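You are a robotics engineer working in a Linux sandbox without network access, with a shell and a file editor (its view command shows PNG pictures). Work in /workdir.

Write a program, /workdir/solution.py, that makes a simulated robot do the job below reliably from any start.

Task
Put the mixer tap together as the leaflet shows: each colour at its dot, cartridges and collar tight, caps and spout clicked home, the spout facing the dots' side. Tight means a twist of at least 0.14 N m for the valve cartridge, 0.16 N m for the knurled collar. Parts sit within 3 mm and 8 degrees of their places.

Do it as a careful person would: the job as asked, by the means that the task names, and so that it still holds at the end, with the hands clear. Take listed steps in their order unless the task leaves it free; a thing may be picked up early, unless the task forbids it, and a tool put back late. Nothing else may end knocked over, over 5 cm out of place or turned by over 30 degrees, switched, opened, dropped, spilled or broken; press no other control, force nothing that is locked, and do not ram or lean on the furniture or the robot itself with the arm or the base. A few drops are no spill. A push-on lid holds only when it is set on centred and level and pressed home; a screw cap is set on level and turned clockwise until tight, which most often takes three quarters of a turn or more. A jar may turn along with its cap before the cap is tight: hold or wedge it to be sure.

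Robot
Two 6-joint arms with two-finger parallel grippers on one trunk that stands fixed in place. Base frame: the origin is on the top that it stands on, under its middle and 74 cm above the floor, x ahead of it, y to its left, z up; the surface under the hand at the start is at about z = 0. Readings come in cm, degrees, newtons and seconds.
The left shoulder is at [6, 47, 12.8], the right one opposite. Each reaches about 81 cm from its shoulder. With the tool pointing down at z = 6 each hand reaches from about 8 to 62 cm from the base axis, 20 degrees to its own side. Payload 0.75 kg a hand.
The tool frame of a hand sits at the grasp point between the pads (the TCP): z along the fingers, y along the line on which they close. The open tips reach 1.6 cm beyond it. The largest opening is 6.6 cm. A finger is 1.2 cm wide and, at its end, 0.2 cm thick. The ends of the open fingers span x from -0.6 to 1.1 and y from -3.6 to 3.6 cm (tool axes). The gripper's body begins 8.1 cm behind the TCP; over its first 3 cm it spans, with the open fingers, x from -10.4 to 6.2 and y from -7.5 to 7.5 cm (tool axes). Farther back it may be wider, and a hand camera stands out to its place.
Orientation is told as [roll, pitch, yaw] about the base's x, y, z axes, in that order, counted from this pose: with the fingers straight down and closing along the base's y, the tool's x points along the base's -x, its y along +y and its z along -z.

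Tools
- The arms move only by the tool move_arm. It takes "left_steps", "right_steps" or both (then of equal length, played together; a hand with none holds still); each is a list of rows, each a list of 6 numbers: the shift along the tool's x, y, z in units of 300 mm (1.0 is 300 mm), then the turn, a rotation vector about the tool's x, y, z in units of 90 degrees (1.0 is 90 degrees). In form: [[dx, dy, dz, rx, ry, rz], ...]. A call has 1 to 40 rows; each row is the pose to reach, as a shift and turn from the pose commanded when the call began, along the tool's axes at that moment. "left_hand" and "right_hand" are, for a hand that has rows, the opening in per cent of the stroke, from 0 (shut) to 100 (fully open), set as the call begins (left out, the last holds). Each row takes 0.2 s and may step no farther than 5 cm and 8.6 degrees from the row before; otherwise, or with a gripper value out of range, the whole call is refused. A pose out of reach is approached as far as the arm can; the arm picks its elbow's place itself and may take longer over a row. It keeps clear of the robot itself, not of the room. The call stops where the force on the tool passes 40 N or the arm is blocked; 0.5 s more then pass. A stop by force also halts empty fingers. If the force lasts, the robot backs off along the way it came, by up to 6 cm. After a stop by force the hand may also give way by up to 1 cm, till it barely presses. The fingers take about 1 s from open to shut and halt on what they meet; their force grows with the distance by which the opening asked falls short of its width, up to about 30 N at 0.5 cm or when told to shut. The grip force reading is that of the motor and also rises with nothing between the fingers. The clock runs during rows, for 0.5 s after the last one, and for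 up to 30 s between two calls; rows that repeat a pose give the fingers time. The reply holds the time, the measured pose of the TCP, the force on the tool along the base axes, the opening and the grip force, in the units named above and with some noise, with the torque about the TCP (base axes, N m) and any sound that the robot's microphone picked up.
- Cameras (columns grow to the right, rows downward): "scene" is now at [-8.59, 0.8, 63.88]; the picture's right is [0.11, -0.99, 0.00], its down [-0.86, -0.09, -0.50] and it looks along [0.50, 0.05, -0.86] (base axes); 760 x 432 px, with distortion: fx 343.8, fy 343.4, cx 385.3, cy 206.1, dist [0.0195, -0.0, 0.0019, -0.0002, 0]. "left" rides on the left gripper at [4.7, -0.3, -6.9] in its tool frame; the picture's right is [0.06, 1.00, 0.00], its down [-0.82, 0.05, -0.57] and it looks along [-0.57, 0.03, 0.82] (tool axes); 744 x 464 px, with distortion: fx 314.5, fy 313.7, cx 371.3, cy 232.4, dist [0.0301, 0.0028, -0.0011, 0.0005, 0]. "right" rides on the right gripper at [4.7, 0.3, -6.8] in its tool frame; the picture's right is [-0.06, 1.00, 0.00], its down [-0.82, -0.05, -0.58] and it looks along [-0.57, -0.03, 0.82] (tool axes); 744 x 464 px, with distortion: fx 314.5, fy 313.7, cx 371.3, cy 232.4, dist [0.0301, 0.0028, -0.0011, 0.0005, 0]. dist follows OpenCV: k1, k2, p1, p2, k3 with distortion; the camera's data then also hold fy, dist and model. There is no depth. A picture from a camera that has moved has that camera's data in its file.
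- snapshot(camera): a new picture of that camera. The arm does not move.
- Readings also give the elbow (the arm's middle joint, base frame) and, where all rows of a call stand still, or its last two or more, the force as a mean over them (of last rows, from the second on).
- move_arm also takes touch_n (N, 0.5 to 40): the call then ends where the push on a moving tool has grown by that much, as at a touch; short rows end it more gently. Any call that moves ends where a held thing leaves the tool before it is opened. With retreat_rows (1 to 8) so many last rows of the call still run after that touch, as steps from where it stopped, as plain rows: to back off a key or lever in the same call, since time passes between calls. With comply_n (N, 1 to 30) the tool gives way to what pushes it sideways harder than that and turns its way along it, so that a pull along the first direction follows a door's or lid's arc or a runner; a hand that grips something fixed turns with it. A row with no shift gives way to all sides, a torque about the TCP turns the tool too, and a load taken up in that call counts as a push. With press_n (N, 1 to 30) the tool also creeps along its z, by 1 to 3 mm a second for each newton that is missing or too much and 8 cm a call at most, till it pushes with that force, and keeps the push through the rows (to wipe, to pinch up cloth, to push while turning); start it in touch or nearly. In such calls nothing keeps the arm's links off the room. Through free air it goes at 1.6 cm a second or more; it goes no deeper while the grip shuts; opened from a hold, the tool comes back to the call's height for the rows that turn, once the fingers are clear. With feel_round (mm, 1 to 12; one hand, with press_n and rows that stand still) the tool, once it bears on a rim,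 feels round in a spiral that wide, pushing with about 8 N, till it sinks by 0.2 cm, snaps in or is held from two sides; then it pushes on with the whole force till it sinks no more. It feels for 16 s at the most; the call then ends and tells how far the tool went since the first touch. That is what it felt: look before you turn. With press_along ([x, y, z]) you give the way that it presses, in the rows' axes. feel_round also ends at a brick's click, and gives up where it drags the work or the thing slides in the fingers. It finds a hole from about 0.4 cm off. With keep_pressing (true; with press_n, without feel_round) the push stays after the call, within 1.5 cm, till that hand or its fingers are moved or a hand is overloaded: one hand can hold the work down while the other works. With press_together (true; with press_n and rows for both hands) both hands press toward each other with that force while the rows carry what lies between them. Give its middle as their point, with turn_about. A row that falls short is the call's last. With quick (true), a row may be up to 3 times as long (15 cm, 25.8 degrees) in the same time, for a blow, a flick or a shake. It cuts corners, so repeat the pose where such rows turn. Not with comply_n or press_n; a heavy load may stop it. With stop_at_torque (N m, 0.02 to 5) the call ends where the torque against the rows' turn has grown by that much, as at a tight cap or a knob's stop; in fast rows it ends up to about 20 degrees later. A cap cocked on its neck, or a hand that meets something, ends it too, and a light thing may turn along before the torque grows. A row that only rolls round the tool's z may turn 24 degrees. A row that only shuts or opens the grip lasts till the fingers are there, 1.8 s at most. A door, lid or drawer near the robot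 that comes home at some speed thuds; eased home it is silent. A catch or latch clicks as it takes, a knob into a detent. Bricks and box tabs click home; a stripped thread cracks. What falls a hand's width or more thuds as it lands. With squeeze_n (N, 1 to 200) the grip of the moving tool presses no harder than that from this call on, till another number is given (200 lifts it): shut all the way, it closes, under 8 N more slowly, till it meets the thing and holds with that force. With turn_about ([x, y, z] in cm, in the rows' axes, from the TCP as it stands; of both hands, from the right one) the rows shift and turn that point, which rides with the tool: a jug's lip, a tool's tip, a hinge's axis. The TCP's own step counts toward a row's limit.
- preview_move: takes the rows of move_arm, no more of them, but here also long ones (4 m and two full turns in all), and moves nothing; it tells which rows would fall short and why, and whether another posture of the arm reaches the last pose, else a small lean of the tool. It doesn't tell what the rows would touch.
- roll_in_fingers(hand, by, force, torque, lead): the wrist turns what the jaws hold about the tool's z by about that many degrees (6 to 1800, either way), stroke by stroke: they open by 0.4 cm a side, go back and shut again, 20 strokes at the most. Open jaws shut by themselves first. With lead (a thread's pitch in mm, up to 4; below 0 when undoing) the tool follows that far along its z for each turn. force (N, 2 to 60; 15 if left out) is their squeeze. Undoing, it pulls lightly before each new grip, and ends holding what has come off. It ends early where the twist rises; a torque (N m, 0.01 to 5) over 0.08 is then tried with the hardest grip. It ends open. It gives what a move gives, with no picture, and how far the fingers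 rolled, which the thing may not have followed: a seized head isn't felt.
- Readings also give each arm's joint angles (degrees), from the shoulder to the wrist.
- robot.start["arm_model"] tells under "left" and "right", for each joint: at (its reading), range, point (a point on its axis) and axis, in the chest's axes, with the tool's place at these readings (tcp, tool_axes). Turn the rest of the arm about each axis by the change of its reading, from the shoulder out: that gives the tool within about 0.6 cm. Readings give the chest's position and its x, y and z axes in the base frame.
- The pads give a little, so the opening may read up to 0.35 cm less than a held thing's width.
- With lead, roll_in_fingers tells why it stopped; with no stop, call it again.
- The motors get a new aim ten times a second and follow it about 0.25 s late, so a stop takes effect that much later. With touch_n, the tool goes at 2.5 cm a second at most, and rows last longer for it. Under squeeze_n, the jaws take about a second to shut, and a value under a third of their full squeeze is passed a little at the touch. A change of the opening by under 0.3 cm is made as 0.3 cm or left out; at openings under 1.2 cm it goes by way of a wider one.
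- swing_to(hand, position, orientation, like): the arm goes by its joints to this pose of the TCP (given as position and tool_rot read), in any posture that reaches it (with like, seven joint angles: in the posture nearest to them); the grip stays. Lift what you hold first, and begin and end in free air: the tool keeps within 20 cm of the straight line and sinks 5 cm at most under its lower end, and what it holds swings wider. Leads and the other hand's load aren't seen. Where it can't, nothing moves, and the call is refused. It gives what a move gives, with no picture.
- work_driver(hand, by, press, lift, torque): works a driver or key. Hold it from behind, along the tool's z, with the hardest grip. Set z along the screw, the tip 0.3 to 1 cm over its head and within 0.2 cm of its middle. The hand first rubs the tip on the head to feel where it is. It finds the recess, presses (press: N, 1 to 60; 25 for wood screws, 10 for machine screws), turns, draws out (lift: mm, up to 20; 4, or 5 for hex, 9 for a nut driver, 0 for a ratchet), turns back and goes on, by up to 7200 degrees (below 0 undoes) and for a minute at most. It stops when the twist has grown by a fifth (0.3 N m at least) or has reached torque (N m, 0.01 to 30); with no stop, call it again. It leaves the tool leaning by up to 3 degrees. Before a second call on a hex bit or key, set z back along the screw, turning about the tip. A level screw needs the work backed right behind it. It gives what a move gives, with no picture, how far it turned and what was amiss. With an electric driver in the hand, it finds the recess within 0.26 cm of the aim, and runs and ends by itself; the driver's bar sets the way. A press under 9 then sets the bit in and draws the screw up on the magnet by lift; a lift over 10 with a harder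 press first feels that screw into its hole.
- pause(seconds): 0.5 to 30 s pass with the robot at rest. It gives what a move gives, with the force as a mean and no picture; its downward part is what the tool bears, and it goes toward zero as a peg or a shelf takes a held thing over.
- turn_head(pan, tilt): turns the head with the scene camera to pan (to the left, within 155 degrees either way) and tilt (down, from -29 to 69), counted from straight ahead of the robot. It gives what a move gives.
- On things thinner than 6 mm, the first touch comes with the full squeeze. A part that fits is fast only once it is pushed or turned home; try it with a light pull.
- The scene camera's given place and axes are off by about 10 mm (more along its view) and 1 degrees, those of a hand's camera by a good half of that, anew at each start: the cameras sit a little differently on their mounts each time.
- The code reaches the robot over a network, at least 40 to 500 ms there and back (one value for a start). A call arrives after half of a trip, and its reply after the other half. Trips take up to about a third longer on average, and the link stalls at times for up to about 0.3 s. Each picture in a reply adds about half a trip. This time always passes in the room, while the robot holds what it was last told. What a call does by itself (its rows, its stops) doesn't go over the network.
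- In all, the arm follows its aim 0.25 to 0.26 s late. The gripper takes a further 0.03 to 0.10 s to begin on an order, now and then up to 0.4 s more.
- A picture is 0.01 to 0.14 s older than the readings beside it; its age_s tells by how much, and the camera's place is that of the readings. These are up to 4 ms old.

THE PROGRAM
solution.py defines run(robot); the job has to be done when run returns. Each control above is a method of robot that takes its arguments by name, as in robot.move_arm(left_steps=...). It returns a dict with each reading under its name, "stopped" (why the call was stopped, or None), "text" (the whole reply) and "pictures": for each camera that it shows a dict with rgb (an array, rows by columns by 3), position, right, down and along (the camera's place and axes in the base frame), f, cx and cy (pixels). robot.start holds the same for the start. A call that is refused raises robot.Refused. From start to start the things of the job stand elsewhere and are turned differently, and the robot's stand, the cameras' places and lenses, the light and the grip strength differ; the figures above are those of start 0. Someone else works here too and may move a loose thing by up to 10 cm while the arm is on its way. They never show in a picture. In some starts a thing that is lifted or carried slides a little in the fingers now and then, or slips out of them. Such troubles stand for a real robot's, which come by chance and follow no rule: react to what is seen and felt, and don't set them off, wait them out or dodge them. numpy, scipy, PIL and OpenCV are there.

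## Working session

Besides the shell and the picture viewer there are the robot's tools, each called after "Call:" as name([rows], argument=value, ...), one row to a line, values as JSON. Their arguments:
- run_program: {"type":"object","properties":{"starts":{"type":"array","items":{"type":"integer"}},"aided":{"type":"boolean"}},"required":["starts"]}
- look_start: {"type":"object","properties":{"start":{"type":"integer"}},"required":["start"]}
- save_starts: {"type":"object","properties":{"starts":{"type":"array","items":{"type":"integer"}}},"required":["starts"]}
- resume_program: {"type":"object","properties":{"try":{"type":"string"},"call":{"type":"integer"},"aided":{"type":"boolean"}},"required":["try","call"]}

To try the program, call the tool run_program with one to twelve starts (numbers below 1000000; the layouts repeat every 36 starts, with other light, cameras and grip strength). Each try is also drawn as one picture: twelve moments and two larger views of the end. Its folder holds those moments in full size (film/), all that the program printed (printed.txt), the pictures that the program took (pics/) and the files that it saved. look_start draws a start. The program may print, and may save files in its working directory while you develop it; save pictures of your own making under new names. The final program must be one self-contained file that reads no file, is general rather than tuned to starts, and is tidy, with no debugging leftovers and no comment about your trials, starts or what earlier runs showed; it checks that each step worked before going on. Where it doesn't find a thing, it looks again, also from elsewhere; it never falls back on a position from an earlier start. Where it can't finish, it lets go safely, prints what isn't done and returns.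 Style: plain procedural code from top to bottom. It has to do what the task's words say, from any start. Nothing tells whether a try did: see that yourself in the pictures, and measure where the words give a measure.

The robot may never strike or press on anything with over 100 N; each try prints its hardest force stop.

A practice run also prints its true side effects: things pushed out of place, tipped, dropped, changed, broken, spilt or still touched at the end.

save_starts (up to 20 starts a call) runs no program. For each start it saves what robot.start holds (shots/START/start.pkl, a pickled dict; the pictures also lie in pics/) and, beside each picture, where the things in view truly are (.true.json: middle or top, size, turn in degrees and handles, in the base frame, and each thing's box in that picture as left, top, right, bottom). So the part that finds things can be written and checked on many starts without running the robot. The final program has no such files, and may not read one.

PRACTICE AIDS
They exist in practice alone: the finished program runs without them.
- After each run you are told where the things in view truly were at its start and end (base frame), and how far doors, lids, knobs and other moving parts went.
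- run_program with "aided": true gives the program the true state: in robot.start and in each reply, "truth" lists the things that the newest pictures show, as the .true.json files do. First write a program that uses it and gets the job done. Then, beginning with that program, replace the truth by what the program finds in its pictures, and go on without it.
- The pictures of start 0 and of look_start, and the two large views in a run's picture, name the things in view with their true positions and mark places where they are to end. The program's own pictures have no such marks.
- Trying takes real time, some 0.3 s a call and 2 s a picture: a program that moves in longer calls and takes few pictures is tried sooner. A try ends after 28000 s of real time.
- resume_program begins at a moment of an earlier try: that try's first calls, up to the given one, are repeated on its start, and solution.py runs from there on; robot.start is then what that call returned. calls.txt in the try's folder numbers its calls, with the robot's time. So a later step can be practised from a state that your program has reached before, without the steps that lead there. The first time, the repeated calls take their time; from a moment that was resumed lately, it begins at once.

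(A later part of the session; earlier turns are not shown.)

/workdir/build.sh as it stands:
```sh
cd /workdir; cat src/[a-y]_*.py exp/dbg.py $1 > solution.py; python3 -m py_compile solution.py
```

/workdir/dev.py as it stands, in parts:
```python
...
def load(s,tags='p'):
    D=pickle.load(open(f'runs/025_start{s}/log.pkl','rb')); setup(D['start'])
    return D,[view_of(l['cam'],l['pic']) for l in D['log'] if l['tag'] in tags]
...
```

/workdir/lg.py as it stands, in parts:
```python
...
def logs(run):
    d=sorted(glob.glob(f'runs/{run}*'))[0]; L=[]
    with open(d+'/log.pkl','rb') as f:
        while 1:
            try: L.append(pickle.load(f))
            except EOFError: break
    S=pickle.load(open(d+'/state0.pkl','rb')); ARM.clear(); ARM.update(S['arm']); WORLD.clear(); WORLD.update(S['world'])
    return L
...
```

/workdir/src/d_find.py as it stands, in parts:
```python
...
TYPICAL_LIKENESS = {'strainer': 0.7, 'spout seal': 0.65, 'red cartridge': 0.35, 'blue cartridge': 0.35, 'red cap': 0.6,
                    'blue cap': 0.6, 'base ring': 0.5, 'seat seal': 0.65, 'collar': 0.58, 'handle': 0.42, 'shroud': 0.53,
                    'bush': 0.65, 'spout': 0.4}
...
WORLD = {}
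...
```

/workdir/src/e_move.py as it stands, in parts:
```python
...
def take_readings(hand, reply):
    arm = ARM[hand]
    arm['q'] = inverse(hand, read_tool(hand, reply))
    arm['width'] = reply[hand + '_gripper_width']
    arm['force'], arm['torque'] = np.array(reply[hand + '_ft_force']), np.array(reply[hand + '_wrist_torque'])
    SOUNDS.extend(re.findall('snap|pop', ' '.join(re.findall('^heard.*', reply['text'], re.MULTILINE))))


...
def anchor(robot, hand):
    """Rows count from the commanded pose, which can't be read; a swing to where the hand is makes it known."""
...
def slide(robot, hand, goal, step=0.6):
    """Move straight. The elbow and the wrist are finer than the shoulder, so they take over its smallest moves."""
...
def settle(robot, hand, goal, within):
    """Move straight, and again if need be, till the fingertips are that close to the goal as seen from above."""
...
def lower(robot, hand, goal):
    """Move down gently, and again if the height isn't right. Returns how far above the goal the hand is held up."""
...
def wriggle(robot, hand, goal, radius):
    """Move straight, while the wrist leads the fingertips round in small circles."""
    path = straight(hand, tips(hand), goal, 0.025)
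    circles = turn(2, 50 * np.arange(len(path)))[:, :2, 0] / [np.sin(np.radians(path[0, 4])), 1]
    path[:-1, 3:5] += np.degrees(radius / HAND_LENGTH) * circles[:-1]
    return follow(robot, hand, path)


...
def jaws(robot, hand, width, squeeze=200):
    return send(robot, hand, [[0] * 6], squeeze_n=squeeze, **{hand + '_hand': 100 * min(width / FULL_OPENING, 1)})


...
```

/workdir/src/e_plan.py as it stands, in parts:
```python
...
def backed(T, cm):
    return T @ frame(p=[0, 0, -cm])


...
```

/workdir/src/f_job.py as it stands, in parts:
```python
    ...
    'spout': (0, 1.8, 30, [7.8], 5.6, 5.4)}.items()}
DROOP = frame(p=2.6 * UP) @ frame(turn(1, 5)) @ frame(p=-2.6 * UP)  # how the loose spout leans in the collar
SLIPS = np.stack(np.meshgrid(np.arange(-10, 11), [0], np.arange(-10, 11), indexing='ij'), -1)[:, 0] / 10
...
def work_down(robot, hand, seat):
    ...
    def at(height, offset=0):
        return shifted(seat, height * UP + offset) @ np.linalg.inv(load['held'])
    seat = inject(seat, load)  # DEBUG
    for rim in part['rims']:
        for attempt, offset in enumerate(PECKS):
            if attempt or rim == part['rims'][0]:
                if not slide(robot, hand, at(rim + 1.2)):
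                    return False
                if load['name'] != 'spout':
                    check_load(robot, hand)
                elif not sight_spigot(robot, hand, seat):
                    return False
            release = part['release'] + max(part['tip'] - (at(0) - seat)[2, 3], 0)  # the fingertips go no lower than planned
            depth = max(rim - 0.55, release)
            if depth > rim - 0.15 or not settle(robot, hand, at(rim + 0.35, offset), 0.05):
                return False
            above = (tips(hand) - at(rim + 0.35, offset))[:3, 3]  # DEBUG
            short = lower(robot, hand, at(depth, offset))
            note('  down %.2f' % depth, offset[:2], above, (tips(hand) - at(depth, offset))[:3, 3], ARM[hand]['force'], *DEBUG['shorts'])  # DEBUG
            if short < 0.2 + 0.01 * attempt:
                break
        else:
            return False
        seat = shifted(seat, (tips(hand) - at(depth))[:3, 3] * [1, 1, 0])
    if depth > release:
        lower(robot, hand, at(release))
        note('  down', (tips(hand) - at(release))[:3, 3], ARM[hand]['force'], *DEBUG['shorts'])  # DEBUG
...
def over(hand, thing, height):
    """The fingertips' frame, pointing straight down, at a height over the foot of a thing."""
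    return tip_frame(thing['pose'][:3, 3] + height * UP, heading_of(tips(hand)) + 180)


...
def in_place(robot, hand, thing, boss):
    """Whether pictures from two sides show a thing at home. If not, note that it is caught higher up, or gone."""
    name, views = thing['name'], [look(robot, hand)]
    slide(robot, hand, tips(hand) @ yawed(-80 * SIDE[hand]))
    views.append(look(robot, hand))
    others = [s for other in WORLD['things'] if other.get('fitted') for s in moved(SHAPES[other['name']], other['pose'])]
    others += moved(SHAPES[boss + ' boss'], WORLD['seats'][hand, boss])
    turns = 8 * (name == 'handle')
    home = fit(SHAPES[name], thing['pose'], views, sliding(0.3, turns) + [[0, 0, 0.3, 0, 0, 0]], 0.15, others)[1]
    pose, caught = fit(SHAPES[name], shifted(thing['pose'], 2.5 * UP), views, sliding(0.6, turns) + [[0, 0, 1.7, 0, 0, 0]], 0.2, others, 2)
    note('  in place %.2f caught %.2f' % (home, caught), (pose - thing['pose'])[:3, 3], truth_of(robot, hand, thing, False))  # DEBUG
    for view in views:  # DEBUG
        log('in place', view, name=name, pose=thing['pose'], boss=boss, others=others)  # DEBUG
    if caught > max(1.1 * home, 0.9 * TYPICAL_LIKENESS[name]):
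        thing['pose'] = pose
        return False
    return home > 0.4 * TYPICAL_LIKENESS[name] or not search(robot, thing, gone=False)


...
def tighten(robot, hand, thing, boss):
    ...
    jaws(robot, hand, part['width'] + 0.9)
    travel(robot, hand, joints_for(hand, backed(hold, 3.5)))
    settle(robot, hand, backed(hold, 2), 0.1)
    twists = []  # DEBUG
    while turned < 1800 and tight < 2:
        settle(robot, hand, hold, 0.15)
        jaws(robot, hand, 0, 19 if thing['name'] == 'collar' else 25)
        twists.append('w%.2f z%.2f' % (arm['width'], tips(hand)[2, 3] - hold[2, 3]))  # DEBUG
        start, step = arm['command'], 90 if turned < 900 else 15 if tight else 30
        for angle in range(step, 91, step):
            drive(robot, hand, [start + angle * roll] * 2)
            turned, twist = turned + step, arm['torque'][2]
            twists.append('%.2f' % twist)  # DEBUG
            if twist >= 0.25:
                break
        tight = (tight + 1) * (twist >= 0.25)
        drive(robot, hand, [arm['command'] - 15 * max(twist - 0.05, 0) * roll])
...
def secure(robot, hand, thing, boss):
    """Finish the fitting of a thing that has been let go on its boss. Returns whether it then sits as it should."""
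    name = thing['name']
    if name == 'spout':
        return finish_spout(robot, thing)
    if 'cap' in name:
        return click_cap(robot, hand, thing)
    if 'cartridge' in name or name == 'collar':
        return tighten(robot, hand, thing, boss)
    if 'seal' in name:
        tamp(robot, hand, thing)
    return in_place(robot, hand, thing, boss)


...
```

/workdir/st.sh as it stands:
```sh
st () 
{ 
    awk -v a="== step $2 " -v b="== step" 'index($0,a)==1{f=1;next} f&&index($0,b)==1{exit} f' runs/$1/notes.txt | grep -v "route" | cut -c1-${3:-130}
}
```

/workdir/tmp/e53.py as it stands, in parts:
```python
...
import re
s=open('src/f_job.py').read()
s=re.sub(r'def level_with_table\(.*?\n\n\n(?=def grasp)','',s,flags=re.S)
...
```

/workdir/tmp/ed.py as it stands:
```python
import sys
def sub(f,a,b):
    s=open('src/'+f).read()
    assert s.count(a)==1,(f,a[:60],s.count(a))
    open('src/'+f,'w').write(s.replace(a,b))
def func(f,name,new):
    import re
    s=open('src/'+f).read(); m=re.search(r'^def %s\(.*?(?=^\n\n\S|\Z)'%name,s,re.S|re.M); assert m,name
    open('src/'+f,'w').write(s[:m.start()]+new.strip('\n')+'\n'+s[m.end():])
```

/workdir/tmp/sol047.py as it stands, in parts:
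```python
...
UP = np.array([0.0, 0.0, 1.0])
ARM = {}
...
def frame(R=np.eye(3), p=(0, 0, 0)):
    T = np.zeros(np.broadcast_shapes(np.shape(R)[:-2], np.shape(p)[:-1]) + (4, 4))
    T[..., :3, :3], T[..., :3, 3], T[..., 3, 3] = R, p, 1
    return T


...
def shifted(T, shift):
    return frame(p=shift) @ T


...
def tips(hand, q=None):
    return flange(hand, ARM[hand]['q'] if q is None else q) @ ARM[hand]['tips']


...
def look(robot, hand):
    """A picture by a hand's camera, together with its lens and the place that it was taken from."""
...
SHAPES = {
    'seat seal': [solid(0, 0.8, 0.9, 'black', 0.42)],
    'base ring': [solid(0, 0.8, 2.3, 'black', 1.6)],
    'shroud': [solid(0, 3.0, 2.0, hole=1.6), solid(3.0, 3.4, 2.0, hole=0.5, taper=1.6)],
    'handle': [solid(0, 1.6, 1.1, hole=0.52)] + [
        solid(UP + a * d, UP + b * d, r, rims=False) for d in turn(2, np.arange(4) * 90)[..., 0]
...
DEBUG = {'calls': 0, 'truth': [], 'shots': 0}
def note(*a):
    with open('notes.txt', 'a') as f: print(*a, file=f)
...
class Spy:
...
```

```bash
cd /workdir; cat > tmp/e54.py <<'EOF'
from ed import *
sub('f_job.py',"""DROOP = frame(""","""# For the parts that sink into a bore: the opening, and the fingertips' height over the foot, to feel that they are down.
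SUNKEN = {'seat seal': (0, 0.85), 'strainer': (0, 1.8), 'bush': (1.4, 1.85), 'spout seal': (1.85, 0.8)}
DROOP = frame(""")
sub('f_job.py',"""            short = lower(robot, hand, at(depth, offset))
""","""            if load['name'] != 'spout':
                wriggle(robot, hand, at(depth, offset), 0.13)
            short = lower(robot, hand, at(depth, offset))
""")
sub('f_job.py',"at(rim + 0.35, offset), 0.05)","at(rim + 0.3, offset), 0.05)")
sub('f_job.py',"above = (tips(hand) - at(rim + 0.35, offset))","above = (tips(hand) - at(rim + 0.3, offset))")
func('f_job.py','tamp','''
def tamp(robot, hand, thing):
    """Push a part down in its bore with the fingertips, and stir it if it resists. Returns whether it is down."""
    opening, height = SUNKEN[thing['name']]
    top, short = over(hand, thing, height), 0
    jaws(robot, hand, opening, 10)
    for radius in (0, 0.3, 0.45):
        settle(robot, hand, backed(top, short + 0.3 if radius else 2.4), 0.06)
        if radius:
            wriggle(robot, hand, backed(top, max(short - 0.8, 0)), radius)
        short = min(lower(robot, hand, top), 2.4)
        note('  tamp', (tips(hand) - top)[:3, 3], ARM[hand]['force'], ARM[hand]['width'], *DEBUG['shorts'])  # DEBUG
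        if short < 0.4:
            break
    else:
        thing['pose'] = shifted(thing['pose'], (height + short - SHAPES[thing['name']][0]['height']) * UP)
    slide(robot, hand, backed(top, 4.2))
    jaws(robot, hand, 3.5)
    return short < 0.4
''')
sub('f_job.py',"    if caught > max(1.1 * home, 0.9 * TYPICAL_LIKENESS[name]):","    if name not in SUNKEN and caught > max(1.1 * home, 0.9 * TYPICAL_LIKENESS[name]):")
sub('f_job.py',"""    if 'seal' in name:
        tamp(robot, hand, thing)
    return in_place(robot, hand, thing, boss)""","""    return (name not in SUNKEN or tamp(robot, hand, thing)) and in_place(robot, hand, thing, boss)""")
sub('f_job.py',"""        start, step = arm['command'], 90""","""        if arm['width'] < 0.7 * part['width']:
            jaws(robot, hand, part['width'] + 0.8)
            break
        start, step = arm['command'], 90""")
EOF
PYTHONPATH=tmp python3 tmp/e54.py; sh build.sh; grep -h "screwed" runs/047*/notes.txt | grep -o "w[0-9.]*" | sort | uniq -c | tr '\n' ' '
```

```text
     36 w      32 w0.00       1 w0.03       3 w0.07       2 w0.10      35 w2.55      29 w2.56      73 w2.57     161 w2.58      41 w2.59       3 w2.62      36 w4.18      16 w4.19      20 w4.20       3 w4.21       2 w4.22       2 w4.23       5 w4.24       4 w4.26       3 w4.27       9 w4.28       2 w4.29      19 w4.30       6 w4.31      12 w4.32 
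```

Call:
run_program(starts=[22,31,25,21,4,29], aided=true)

```text
start 22: the program ran to its end; ended at 2597 s after 1246 calls; force stops 0; side effects: none; picture: runs/052_start22/film.png
truly, at the start (base frame, cm): seat seal middle [20.4, -0.6, 0.4], turned 33.0 degrees; base ring middle [17.5, 30.5, 0.4], turned -70.0 degrees; valve shroud middle [16.8, 14.8, 1.7], turned 87.0 degrees; cross handle middle [7.1, 8.8, 0.8], turned -3.0 degrees; seat seal middle [37.2, 20.5, 0.4], turned -94.0 degrees; base ring middle [55.6, -9.7, 0.4], turned 113.0 degrees; valve shroud middle [16.1, -10.4, 1.7], turned -85.0 degrees; cross handle middle [15.4, -18.3, 0.8], turned -68.0 degrees; flow strainer middle [14.3, 1.9, 0.4], turned 21.0 degrees; spout bush middle [32.4, -24.3, 0.7], turned -116.0 degrees; spout seal middle [24.7, 53.1, 0.4], turned 98.0 degrees; valve cartridge middle [36.0, 29.4, 1.4], turned -145.0 degrees; index cap middle [26.6, -17.4, 0.6], turned -4.0 degrees; valve cartridge middle [35.7, 40.3, 1.4], turned 105.0 degrees; index cap middle [7.8, 31.3, 0.6], turned 33.0 degrees; knurled collar middle [25.3, 25.6, 0.9], turned 69.0 degrees
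truly, at the end (base frame, cm): base ring middle [29.5, 15.6, 4.8], turned -59.0 degrees; valve shroud middle [29.5, 15.6, 6.9], turned 88.0 degrees; cross handle middle [29.5, 15.6, 9.4], turned -1.0 degrees; base ring middle [29.5, 0.5, 4.8], turned -89.0 degrees; valve shroud middle [29.5, 0.5, 6.9], turned -179.0 degrees; cross handle middle [29.5, 0.5, 9.4], turned -89.0 degrees; index cap middle [29.5, 15.5, 10.9], turned 10.0 degrees; index cap middle [29.5, 0.5, 11.0], turned 31.0 degrees; knurled collar middle [29.5, 8.0, 7.1], turned 69.0 degrees; tap spout middle [25.4, 8.1, 13.2], turned -92.0 degrees; mixer tap leaflet middle [56.7, 17.3, 13.3], turned -91.0 degrees

start 31: the program ran to its end; ended at 2426 s after 1220 calls; force stops 0; side effects: none; picture: runs/052_start31/film.png
truly, at the start (base frame, cm): seat seal middle [44.4, 39.9, 0.4], turned 88.0 degrees; base ring middle [14.3, 13.4, 0.4], turned -162.0 degrees; valve shroud middle [22.0, 15.3, 1.7], turned 15.0 degrees; cross handle middle [37.2, 20.8, 0.8], turned -151.0 degrees; seat seal middle [24.2, -10.6, 0.4], turned 112.0 degrees; base ring middle [26.4, -31.8, 0.4], turned 148.0 degrees; valve shroud middle [14.7, 1.1, 1.7], turned -109.0 degrees; cross handle middle [28.4, -22.4, 0.8], turned -83.0 degrees; flow strainer middle [28.2, 29.1, 0.4], turned -43.0 degrees; spout bush middle [12.2, -14.8, 0.7], turned -109.0 degrees; spout seal middle [43.3, -7.0, 0.4], turned 6.0 degrees; valve cartridge middle [48.9, 28.7, 1.4], turned 76.0 degrees; index cap middle [34.9, -20.1, 0.6], turned -96.0 degrees; valve cartridge middle [53.9, 32.0, 1.4], turned -62.0 degrees; index cap middle [18.3, 23.2, 0.6], turned 48.0 degrees; knurled collar middle [36.2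, 29.8, 0.9], turned 118.0 degrees
truly, at the end (base frame, cm): base ring middle [34.5, 5.5, 4.8], turned 151.0 degrees; valve shroud middle [34.4, 5.6, 6.9], turned 31.0 degrees; cross handle middle [34.5, 5.5, 9.4], turned 179.0 degrees; base ring middle [34.5, -9.5, 4.8], turned 162.0 degrees; valve shroud middle [34.6, -9.5, 6.9], turned -63.0 degrees; cross handle middle [34.5, -9.5, 9.4], turned -90.0 degrees; spout seal middle [34.5, -2.0, 7.0], turned 0.0 degrees; index cap middle [34.5, 5.5, 10.9], turned -32.0 degrees; index cap middle [34.5, -9.5, 10.9], turned 31.0 degrees; knurled collar middle [34.5, -2.0, 7.1], turned -16.0 degrees; tap spout middle [30.4, -2.1, 13.2], turned -89.0 degrees; mixer tap leaflet middle [58.8, -11.5, 13.3], turned -93.0 degrees

start 25: the program ran to its end; ended at 3291 s after 1490 calls; force stops 0; side effects: none; picture: runs/052_start25/film.png
truly, at the start (base frame, cm): seat seal middle [13.4, 22.4, 0.4], turned 83.0 degrees; base ring middle [9.1, 0.8, 0.4], turned 44.0 degrees; valve shroud middle [50.7, 26.1, 1.7], turned -12.0 degrees; cross handle middle [10.3, 11.6, 0.8], turned 1.0 degrees; seat seal middle [10.6, -12.4, 0.4], turned 108.0 degrees; base ring middle [22.8, -38.7, 0.4], turned -149.0 degrees; valve shroud middle [34.4, -25.3, 1.7], turned 12.0 degrees; cross handle middle [17.6, -6.3, 0.8], turned 103.0 degrees; flow strainer middle [31.0, 17.1, 0.4], turned -108.0 degrees; spout bush middle [10.3, -19.1, 0.7], turned 167.0 degrees; spout seal middle [2.9, 24.7, 0.4], turned -75.0 degrees; valve cartridge middle [50.5, 18.2, 1.4], turned -57.0 degrees; index cap middle [23.5, -29.0, 0.6], turned 71.0 degrees; valve cartridge middle [44.1, 30.1, 1.4], turned -120.0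 degrees; index cap middle [22.6, 12.6, 0.6], turned 37.0 degrees; knurled collar middle [21.1, 32.6, 0.9], turned 66.0 degrees
truly, at the end (base frame, cm): base ring middle [29.6, 5.4, 4.8], turned -30.0 degrees; valve shroud middle [29.6, 5.5, 6.9], turned -10.0 degrees; cross handle middle [29.5, 5.5, 9.4], turned -90.0 degrees; base ring middle [29.5, -9.5, 4.8], turned -133.0 degrees; valve shroud middle [29.5, -9.5, 6.9], turned -104.0 degrees; cross handle middle [29.5, -9.4, 9.4], turned 89.0 degrees; spout seal middle [29.5, -2.0, 7.0], turned -127.0 degrees; index cap middle [29.5, 5.5, 10.9], turned -21.0 degrees; index cap middle [29.5, -9.5, 10.9], turned 52.0 degrees; knurled collar middle [29.5, -2.0, 7.1], turned 70.0 degrees; tap spout middle [25.4, -2.0, 13.2], turned -90.0 degrees; mixer tap leaflet middle [55.2, -11.3, 13.3], turned -85.0 degrees

start 21: the program ran to its end; ended at 2097 s after 1165 calls; force stops 0; side effects: none; picture: runs/052_start21/film.png
truly, at the start (base frame, cm): seat seal middle [9.4, 18.4, 0.4], turned -100.0 degrees; base ring middle [25.1, 35.7, 0.4], turned 78.0 degrees; valve shroud middle [17.6, 65.7, 1.7], turned -79.0 degrees; cross handle middle [15.5, 26.5, 0.8], turned 149.0 degrees; seat seal middle [19.4, -0.4, 0.4], turned 14.0 degrees; base ring middle [14.4, 11.2, 0.4], turned 29.0 degrees; valve shroud middle [10.5, -3.6, 1.7], turned 92.0 degrees; cross handle middle [43.4, 11.3, 0.8], turned -112.0 degrees; flow strainer middle [24.3, 22.6, 0.4], turned -102.0 degrees; spout bush middle [22.8, -13.5, 0.7], turned -95.0 degrees; spout seal middle [49.2, 34.4, 0.4], turned -154.0 degrees; valve cartridge middle [40.0, 35.1, 1.4], turned -95.0 degrees; index cap middle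 [28.8, -3.0, 0.6], turned -54.0 degrees; valve cartridge middle [36.1, 43.1, 2.9], turned -70.0 degrees; index cap middle [21.1, 50.6, 0.6], turned 116.0 degrees; knurled collar middle [28.4, 45.4, 0.9], turned 149.0 degrees
truly, at the end (base frame, cm): base ring middle [34.6, 30.4, 4.8], turned 31.0 degrees; valve shroud middle [34.6, 30.5, 6.9], turned -114.0 degrees; cross handle middle [34.5, 30.6, 9.4], turned 180.0 degrees; base ring middle [34.6, 15.5, 4.8], turned -28.0 degrees; valve shroud middle [34.6, 15.4, 6.9], turned 79.0 degrees; cross handle middle [34.5, 15.5, 9.4], turned 179.0 degrees; index cap middle [34.5, 30.5, 10.9], turned -39.0 degrees; index cap middle [34.5, 15.5, 10.9], turned 58.0 degrees; knurled collar middle [34.5, 23.0, 7.1], turned 46.0 degrees; tap spout middle [30.4, 23.1, 13.2], turned -92.0 degrees; mixer tap leaflet middle [62.5, 26.6, 13.3], turned -90.0 degrees

start 4: the program ran to its end; ended at 1660 s after 886 calls; force stops 0; side effects: none; picture: runs/052_start4/film.png
truly, at the start (base frame, cm): seat seal middle [16.6, 29.8, 0.4], turned 30.0 degrees; base ring middle [19.7, 60.2, 0.4], turned 13.0 degrees; valve shroud middle [12.1, 15.4, 1.7], turned 166.0 degrees; cross handle middle [36.0, 57.5, 0.8], turned 43.0 degrees; seat seal middle [42.9, 7.1, 0.4], turned 109.0 degrees; base ring middle [12.8, -12.6, 0.4], turned 43.0 degrees; valve shroud middle [30.4, -22.6, 1.7], turned -63.0 degrees; cross handle middle [1.5, 11.2, 0.8], turned -141.0 degrees; flow strainer middle [21.4, 11.5, 0.4], turned 141.0 degrees; spout bush middle [39.9, 16.5, 0.7], turned 162.0 degrees; spout seal middle [39.5, 32.7, 0.4], turned -53.0 degrees; valve cartridge middle [25.5, 41.9, 1.4], turned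 176.0 degrees; index cap middle [13.2, 3.5, 0.6], turned 100.0 degrees; valve cartridge middle [49.3, 53.8, 1.4], turned -14.0 degrees; index cap middle [-0.6, 36.0, 0.6], turned 68.0 degrees; knurled collar middle [23.7, 50.5, 0.9], turned 100.0 degrees
truly, at the end (base frame, cm): base ring middle [29.4, 25.6, 4.8], turned -30.0 degrees; valve shroud middle [29.5, 25.5, 6.9], turned 99.0 degrees; cross handle middle [29.5, 25.5, 9.4], turned 0.0 degrees; base ring middle [29.5, 10.5, 4.8], turned 101.0 degrees; valve shroud middle [29.6, 10.5, 6.9], turned -30.0 degrees; cross handle middle [29.5, 10.5, 9.4], turned -90.0 degrees; flow strainer middle [21.4, 11.5, 0.4], turned 141.0 degrees; spout bush middle [39.9, 16.5, 0.7], turned 162.0 degrees; spout seal middle [39.5, 32.7, 0.4], turned -53.0 degrees; index cap middle [29.5, 25.5, 10.9], turned 61.0 degrees; index cap middle [-0.6, 36.0, 0.6], turned 68.0 degrees; knurled collar middle [23.7, 50.5, 0.9], turned 100.0 degrees; tap spout middle [40.0, -8.5, 7.7], turned 0.0 degrees; mixer tap leaflet middle [57.8, 16.8, 13.3], turned -91.0 degrees
Not done, from this step on: blue cap at the blue boss

start 29: the program ran to its end; ended at 2338 s after 1216 calls; force stops 0; side effects: none; picture: runs/052_start29/film.png
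truly, at the start (base frame, cm): seat seal middle [17.4, 10.2, 0.4], turned -82.0 degrees; base ring middle [11.0, 29.9, 0.4], turned -163.0 degrees; valve shroud middle [47.1, -3.3, 1.7], turned -42.0 degrees; cross handle middle [28.6, 25.4, 0.8], turned -51.0 degrees; seat seal middle [23.3, -6.2, 0.4], turned 68.0 degrees; base ring middle [24.7, 1.2, 0.4], turned -108.0 degrees; valve shroud middle [52.3, -26.4, 1.7], turned 167.0 degrees; cross handle middle [30.3, -23.2, 0.8], turned -69.0 degrees; flow strainer middle [20.4, 24.3, 0.4], turned 136.0 degrees; spout bush middle [44.2, -10.5, 0.7], turned -149.0 degrees; spout seal middle [43.8, 9.4, 0.4], turned -173.0 degrees; valve cartridge middle [49.5, 19.4, 1.4], turned -19.0 degrees; index cap middle [26.9, -16.4, 0.6], turned -2.0 degrees; valve cartridge middle [48.4, 34.6, 1.4], turned -112.0 degrees; index cap middle [24.3, 14.6, 0.6], turned -174.0 degrees; knurled collar middle [29.9, 34.5, 0.9], turned -151.0 degrees
truly, at the end (base frame, cm): base ring middle [34.4, 10.5, 4.8], turned -162.0 degrees; valve shroud middle [34.5, 10.5, 6.9], turned 21.0 degrees; cross handle middle [34.5, 10.5, 9.4], turned -90.0 degrees; base ring middle [34.5, -4.6, 4.8], turned 149.0 degrees; valve shroud middle [34.5, -4.4, 6.9], turned -154.0 degrees; cross handle middle [34.5, -4.4, 9.4], turned -90.0 degrees; index cap middle [34.5, 10.5, 10.9], turned 59.0 degrees; index cap middle [34.5, -4.5, 10.9], turned 174.0 degrees; knurled collar middle [34.5, 3.0, 7.1], turned -179.0 degrees; tap spout middle [30.4, 3.0, 13.2], turned -90.0 degrees
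```

```bash
cd /workdir; python3 an.py 052; grep -h "  tamp" runs/052*/notes.txt | awk '{print}' | sed 's/\[ */[/' | awk -F'[][]' '{split($2,a," "); printf "%s ", a[3]}'; echo; grep -h "felt" runs/052*/notes.txt | awk '{printf "%s ", $2}'; echo; grep -c DROPPED runs/052*/notes.txt
```

```text
052_start21  17 calls 1162 cpu 142 | 2:redge relay2 | 5:baing FAILED1,found again1 | 15:colar turned1230 | 16:spout pecks1,FAILED1 | 
052_start22  17 calls 1245 cpu 160 | 2:redge STOP1,relay2,turned1500 | 
052_start25  17 calls 1489 cpu 187 | 2:redge relay2,turned1230 | 3:bldge relay2,turned1305 | 10:recap FAILED2 | 14:speal Z7.2/t10 | 15:colar FAILED2,STOP1,found again1,relay3,turned90 | 
052_start29  17 calls 1215 cpu 164 | 2:redge relay2 | 3:bldge relay2 | 5:baing FAILED1,found again1 | 
052_start31  17 calls 1219 cpu 140 | 2:redge turned1200 | 3:bldge relay2 | 10:recap pecks1 | 15:colar turned1230 | 
052_start4  99 calls 885 cpu 140 | 1:seeal FAILED1,found again1 | 2:redge STOP1,relay2,turned1245 | 3:bldge relay2 | Not done, from this step on: blue cap at the blue boss
0.01 -0.04 0.03 0.1 0.12 0.05 0.02 -0.01 0.02 0.05 0.06 0.09 -0.04 0.02 0.49 0.46 0.06 0.25 0.27 0. 0.04 -0.01 0.16 -0.05 0.17 0.04 -0.02 0.06 0.09 
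0.02 0.01 -0.01 0.00 0.02 0.00 -0.03 0.10 0.05 0.11 0.07 -0.01 -0.01 0.03 0.00 0.02 -0.01 0.04 0.03 0.02 
runs/052_start21/notes.txt:0
runs/052_start22/notes.txt:0
runs/052_start25/notes.txt:0
runs/052_start29/notes.txt:0
runs/052_start31/notes.txt:0
runs/052_start4/notes.txt:0
```

View /workdir/runs/052_start4/film.png

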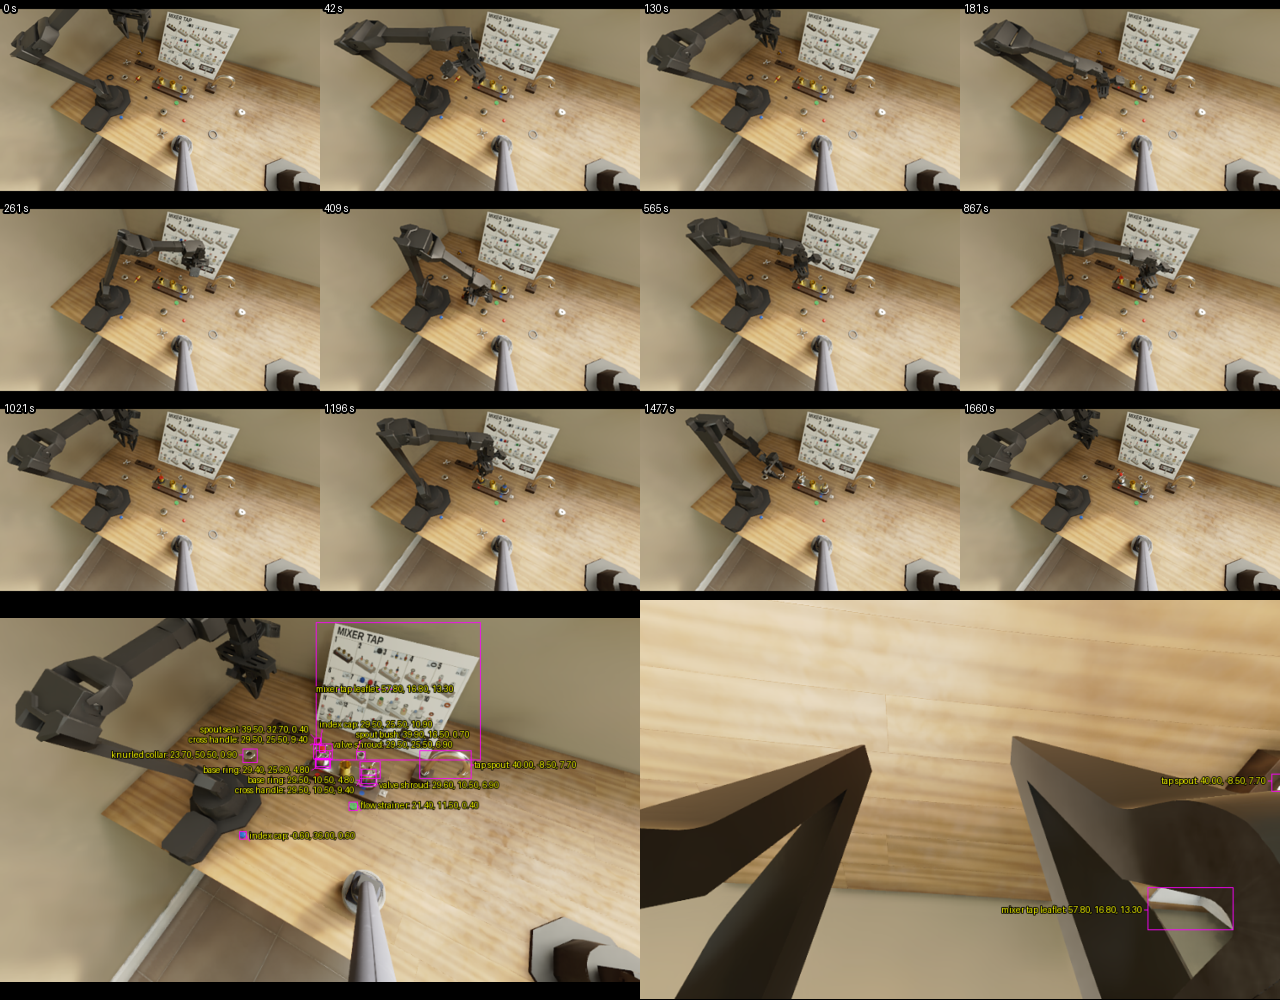

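```bash
cd /workdir; . ./st.sh; st 052_start25 13 | grep -v locate; st 052_start25 14 | grep -v locate; st 052_start25 15 200| grep -v locate; grep -h STOP runs/052_start22/notes.txt runs/052_start4/notes.txt | cut -c1-250
```

```text
bush middle right [ 10.74 -19.16] cost 0.7 head -15 pitch 10 w 2.5 
  at [-0.06 -0.1  -0.09]
  shut 2.44
  in hand [0.1 0.  0. ] 1.06 w 2.44 [29.4, -2.1, 9.4] tilt 0 yaw -133.0
  down 6.85 [0. 0.] [0.01 0.02 0.12] [0.03 0.03 0.1 ] [-4.  -6.5 -2.3] 0.1
  down [-0.04 -0.01  0.01] [1.3 4.  0.2] 0.12 0.01
  last [29.5, -1.9, 7.6] tilt 0 yaw -132.0
  placed [29.5, -2.0, 5.9] tilt 0 yaw -131.0
  tamp [ 0.03 -0.08  0.02] [-2.4 -4.9 -1. ] 1.36 0.02
  in place 0.65 caught 0.42 [ 0.   -0.12  0.65] [29.5, -2.0, 5.9] tilt 0 yaw -131.0
spout seal middle left [ 3.12 24.58] cost 5.1 head 15 pitch 30 w 2.5 ('relay', array([30. , 20.8,  0. ]))
  at [-0.06 -0.07  0.03]
  shut 1.58
  in hand [0. 0. 0.] 0.91 w 1.58 [30.0, 20.6, 3.6] tilt 1 yaw -135.0
spout seal middle left [30.  20.8] cost 0.0 head -45 pitch 0 w 2.5 
  at [-0.11  0.04  0.1 ]
  shut 1.64
  in hand [0. 0. 0.] 0.89 w 1.64 [29.5, -2.1, 9.2] tilt 0 yaw -134.0
  down 7.18 [0. 0.] [-0.03 -0.01 -0.14] [ 0.05 -0.12 -0.02] [-0.7  2.7 -1.5] -0.02
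  last [29.5, -2.0, 7.6] tilt 2 yaw -134.0
  placed [29.5, -2.0, 7.2] tilt 10 yaw -133.0
  tamp [ 0.08 -0.14  0.49] [-3.7  6.7 -1.7] 1.86 0.27 0.38 0.49
  tamp [ 0.1  -0.21  0.46] [-2.8  4.8 -1.4] 1.86 0.6 0.47 0.46
  tamp [ 0.01 -0.05  0.06] [-3.5  5.8 -1.7] 1.86 0.06
  in place 0.66 caught 0.48 [0.12 0.08 0.65] [29.5, -2.1, 7.0] tilt 0 yaw -132.0
collar middle left [21.3 32.5] cost 0.0 head -45 pitch 0 w 4.4 
  at [-0.15  0.01  0.05]
  shut 4.28
  in hand [0. 0. 0.] 0.68 w 4.28 [29.7, -2.2, 9.4] tilt 0 yaw 66.0
  down 6.85 [0. 0.] [ 0.09 -0.17  0.06] [ 0.07 -0.14  0.01] [ 0.1  1.1 -0.1] 0.14 0.37 0.01
  down [ 0.08 -0.11  0.19] [-1.6  4.9 -1.7] 0.34 0.39 -0.19 0.19
  last [29.6, -2.1, 7.9] tilt 0 yaw 60.0
  placed [29.5, -2.7, 7.5] tilt 33 yaw 55.0
  screwed 90 w4.40 z0.25 0.11 w0.00 z0.64
  placed [6.5, -8.4, 0.9] tilt 0 yaw 10.0
collar middle right [29.83 -1.91] cost 4.3 head 61 pitch 0 w 4.4 ('relay', array([ 27.6, -24.8,   0. ]))
  at [0.08 0.02 0.05]
  shut 3.58
  FAILED [29.69 -2.11  7.31] 
collar middle left [29.15 -1.71] cost 7.0 head -44 pitch 0 w 4.4 ('relay', array([30. , 20.8,  0. ]))
  FAILED [29.26 -1.9  12.03] 
  found again [-22.31  -6.81  -6.75]
collar middle right [ 6.84 -8.52] cost 5.4 head -15 pitch 30 w 4.4 ('relay', array([ 22.8, -29.6,   0. ]))
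  at [-0.03 -0.08  0.02]
  shut 4.32
  in hand [0. 0. 0.] 0.75 w 4.32 [22.5, -29.6, 3.9] tilt 0 yaw 70.0
collar middle right [ 22.8 -29.6] cost 0.0 head 45 pitch 0 w 4.4 
  at [ 0.08 -0.04  0.05]
  shut 4.32
  in hand [0. 0. 0.] 1.07 w 4.32 [29.4, -2.0, 9.8] tilt 0 yaw 70.0
  down 6.85 [0. 0.] [ 0.07 -0.09  0.02] [ 0.04 -0.07  0.11] [-1.4 -3.4 -2.4] 0.11
  down [0.   0.01 0.07] [-2.4 -5.  -3.1] 0.07
  last [29.5, -2.1, 7.9] tilt 3 yaw 71.0
  placed [29.5, -2.0, 7.6] tilt 0 yaw 70.0
STOP right ["right hand out of reach, approached as far as the arm can: row 1 (row 1: the arm can't take that pose from this posture; short by 0.0 cm and 3.0 degrees)", "right joints allow a turn abou
  screwed 1110 w4.30 z0.22 0.05 w4.32 z0.12 0.02 w4.28 z0.05 0.10 w4.28 z0.16 0.01 w4.26 z0.16 0.04 w4.24 z0.01 0.08 w4.22 z0.19 0.04 w4.18 z0.12 0.06 w4.18 z0.31 0.02 w4.18 z0.18 0.01 w4.18 z0.10 0.0
  placed [29.5, -2.0, 7.1] tilt 0 yaw 70.0
STOP left ["left joints allow a turn about the tool's z of: [120.0, -230.0]", 'stopped in row 1 (left hand): the held thing left the tool; the commanded pose is now the measured one']
STOP left ["left joints allow a turn about the tool's z of: [80.0, -270.0]", 'stopped in row 1 (left hand): the held thing left the tool; the commanded pose is now the measured one']
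```

```bash
cd /workdir; cat lg.py; cat > tmp/v1.py <<'EOF'
from lg import *
L=[l for l in logs('runs/052_start25') if l.get('name')=='collar'][:8]
for l in L: print(l['tag'],l['calls'],l['tips'][:3,3])
EOF
PYTHONPATH=. python3 tmp/v1.py; grep -n "" runs/052_start25/calls.txt | sed -n 1,3p | cut -c1-200
```

```text
from dev import *
def logs(run):
    d=sorted(glob.glob(f'runs/{run}*'))[0]; L=[]
    with open(d+'/log.pkl','rb') as f:
        while 1:
            try: L.append(pickle.load(f))
            except EOFError: break
    S=pickle.load(open(d+'/state0.pkl','rb')); ARM.clear(); ARM.update(S['arm']); WORLD.clear(); WORLD.update(S['world'])
    return L
def V(l):
    v=dict(l['view']); v['rgb']=cv2.imdecode(v['rgb'],1); return v
def tile(l,zoom=240,size=None,outl=True):
    v=V(l); n=l.get('name') or l['boss']+' boss'; sh=SHAPES[n]; pose=l['pose'] if 'pose' in l else WORLD['seats'][v['hand'],l['boss']]
    if n=='spout': sh=sh+SHAPES['spigot']; im=v['rgb'][:,:,::-1].copy(); e=outline(moved(sh,pose),v['T'][:3,3],.15)[0]; [cv2.circle(im,(int(p[0]),int(p[1])),1,(0,255,0),-1) for p in project(v,e[:,0]).clip(-1e3,1e3)]; return cv2.resize(im[:,140:604],(zoom,zoom),interpolation=cv2.INTER_AREA)[::-1,::-1].copy()
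    im=draw(v,sh,pose,size=size,zoom=zoom)[::-1,::-1].copy(); cv2.putText(im,'%s %d'%(l['tag'],l['calls']),(2,12),0,.4,(0,255,255)); return im
if __name__=='__main__':
    L=logs(sys.argv[1]); ims=[tile(l,size=None if l['tag']=='seat' else 75 if 'ring' not in l['name'] and 'handle' not in l['name'] and 'collar' not in l['name'] else 110) for l in L if eval(sys.argv[2],dict(n=l.get('name',''),t=l['tag'],c=l['calls']))]
    mont(ims[:int(sys.argv[3]) if len(sys.argv)>3 else 24],6,'tmp/m.png',1)
1:1 1.0 s swing_to
2:2 4.6 s move_arm
3:3 5.8 s swing_toTraceback (most recent call last):
  File "/workdir/tmp/v1.py", line 1, in <module>
    from lg import *
  File "/workdir/lg.py", line 1, in <module>
    from dev import *
  File "/workdir/dev.py", line 2, in <module>
    for f in sorted(glob.glob('/workdir/src/[a-y]_*.py')): exec(compile(open(f).read(),f,'exec'))
                                                           ~~~~^^^^^^^^^^^^^^^^^^^^^^^^^^^^^^^^^^
  File "/workdir/src/a_base.py", line 3, in <module>
    import cv2
ModuleNotFoundError: No module named 'cv2'
```

```bash
cd /workdir; echo $PYTHONPATH; python3 lg.py 052_start25 "n=='collar' and t in ('held','last','placed','screwed')" 6
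```

```text
(no output)
```

View /workdir/tmp/m.png

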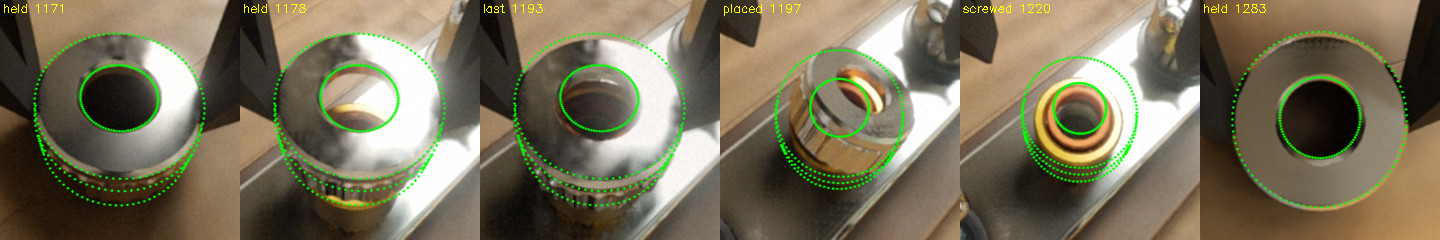

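```bash
cd /workdir; sed -n 1186,1200p runs/052_start25/calls.txt | tr '\n' ';'; cat > exp/rel.py <<'EOF'

def run(robot):
    DEBUG['aided'] = True
    S = pickle.load(open('/workdir/runs/052_start25/state15.pkl', 'rb')); ARM.update(S['arm']); WORLD.update(S['world'])
    robot = Spy(robot); hand = 'left'
    seat = WORLD['seats'][hand, 'middle']
    def tell(tag):
        v = look(robot, hand); T = [(t['centre'], t['tilt'], t['yaw']) for t in DEBUG['truth'] if 'collar' in t['name']]
        print(tag, (tips(hand) - seat)[:3, 3], ARM[hand]['force'], ARM[hand]['width'], T)
    take_readings(hand, robot.pause(seconds=0.5)); tell('start')
    jaws(robot, hand, 4.9); tell('open')
    jaws(robot, hand, 5.3); tell('open')
    anchor(robot, hand); tell('anchor')
    for k in range(4):
        slide(robot, hand, backed(tips(hand), .5)); tell('up')
EOF
sh build.sh exp/rel.py
```

```text
1186 2637.9 s move_arm;1187 2639.7 s move_arm;1188 2641.6 s move_arm;1189 2643.3 s move_arm;1190 2645.2 s move_arm;1191 2647.2 s move_arm;1192 2648.9 s move_arm;1193 2649.3 s snapshot;1194 2650.7 s move_arm;1195 2652.0 s move_arm;1196 2654.6 s move_arm;1197 2655.0 s snapshot;1198 2656.4 s move_arm;1199 2658.4 s move_arm;1200 2660.1 s move_arm;
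```

Call:
resume_program(try="052_start25", call=1194, aided=true)

```text
start 25: the program ran to its end; ended at 2668 s after 16 calls; force stops 0; side effects: none; picture: runs/053_start25/film.png
truly, at the start (base frame, cm): seat seal middle [13.4, 22.4, 0.4], turned 83.0 degrees; base ring middle [9.1, 0.8, 0.4], turned 44.0 degrees; valve shroud middle [50.7, 26.1, 1.7], turned -12.0 degrees; cross handle middle [10.3, 11.6, 0.8], turned 1.0 degrees; seat seal middle [10.6, -12.4, 0.4], turned 108.0 degrees; base ring middle [22.8, -38.7, 0.4], turned -149.0 degrees; valve shroud middle [34.4, -25.3, 1.7], turned 12.0 degrees; cross handle middle [17.6, -6.3, 0.8], turned 103.0 degrees; flow strainer middle [31.0, 17.1, 0.4], turned -108.0 degrees; spout bush middle [10.3, -19.1, 0.7], turned 167.0 degrees; spout seal middle [2.9, 24.7, 0.4], turned -75.0 degrees; valve cartridge middle [50.5, 18.2, 1.4], turned -57.0 degrees; index cap middle [23.5, -29.0, 0.6], turned 71.0 degrees; valve cartridge middle [44.1, 30.1, 1.4], turned -120.0 degrees; index cap middle [22.6, 12.6, 0.6], turned 37.0 degrees; knurled collar middle [21.1, 32.6, 0.9], turned 66.0 degrees
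truly, at the end (base frame, cm): base ring middle [29.6, 5.4, 4.8], turned -30.0 degrees; valve shroud middle [29.6, 5.5, 6.9], turned -10.0 degrees; cross handle middle [29.5, 5.5, 9.4], turned -90.0 degrees; base ring middle [29.5, -9.5, 4.8], turned -133.0 degrees; valve shroud middle [29.5, -9.5, 6.9], turned -104.0 degrees; cross handle middle [29.5, -9.4, 9.4], turned 89.0 degrees; spout bush middle [29.4, -1.9, 5.9], turned -132.0 degrees; spout seal middle [29.5, -2.1, 7.0], turned -132.0 degrees; index cap middle [29.5, 5.5, 10.9], turned -21.0 degrees; index cap middle [29.5, -9.5, 10.9], turned 52.0 degrees; knurled collar middle [29.5, -2.5, 7.6], turned 52.0 degrees; tap spout middle [40.0, -28.4, 7.7], turned 0.0 degrees; mixer tap leaflet middle [55.2, -11.3, 13.3], turned -85.0 degrees
start [ 0.46 -0.6   8.2 ] [-4.2  8.3 -1.6] 4.2 [([29.7, -2.3, 8.6], 1, 60.0)]
open [ 0.46 -0.61  8.19] [-1.9  2.9  1.1] 4.9 [([29.5, -2.5, 7.6], 27, 52.0)]
open [ 0.46 -0.61  8.18] [-1.6  2.7 -0.9] 5.3 [([29.5, -2.5, 7.6], 27, 52.0)]
anchor [ 0.49 -0.66  8.34] [ 3.  -6.8  0.6] 5.3 [([29.5, -2.5, 7.6], 27, 52.0)]
up [ 0.53 -0.74  9.09] [ 2.9 -5.2  1.8] 5.3 [([29.5, -2.5, 7.6], 27, 52.0)]
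up [ 0.52 -0.72  9.67] [ 3.2 -7.2  1.3] 5.3 [([29.5, -2.5, 7.6], 27, 52.0)]
up [ 0.48 -0.64  9.99] [ 4.3 -8.5  0. ] 5.3 [([29.5, -2.5, 7.6], 27, 52.0)]
up [ 0.47 -0.59 10.41] [ 3.1 -6.8  0.4] 5.3 [([29.5, -2.5, 7.6], 27, 52.0)]
```

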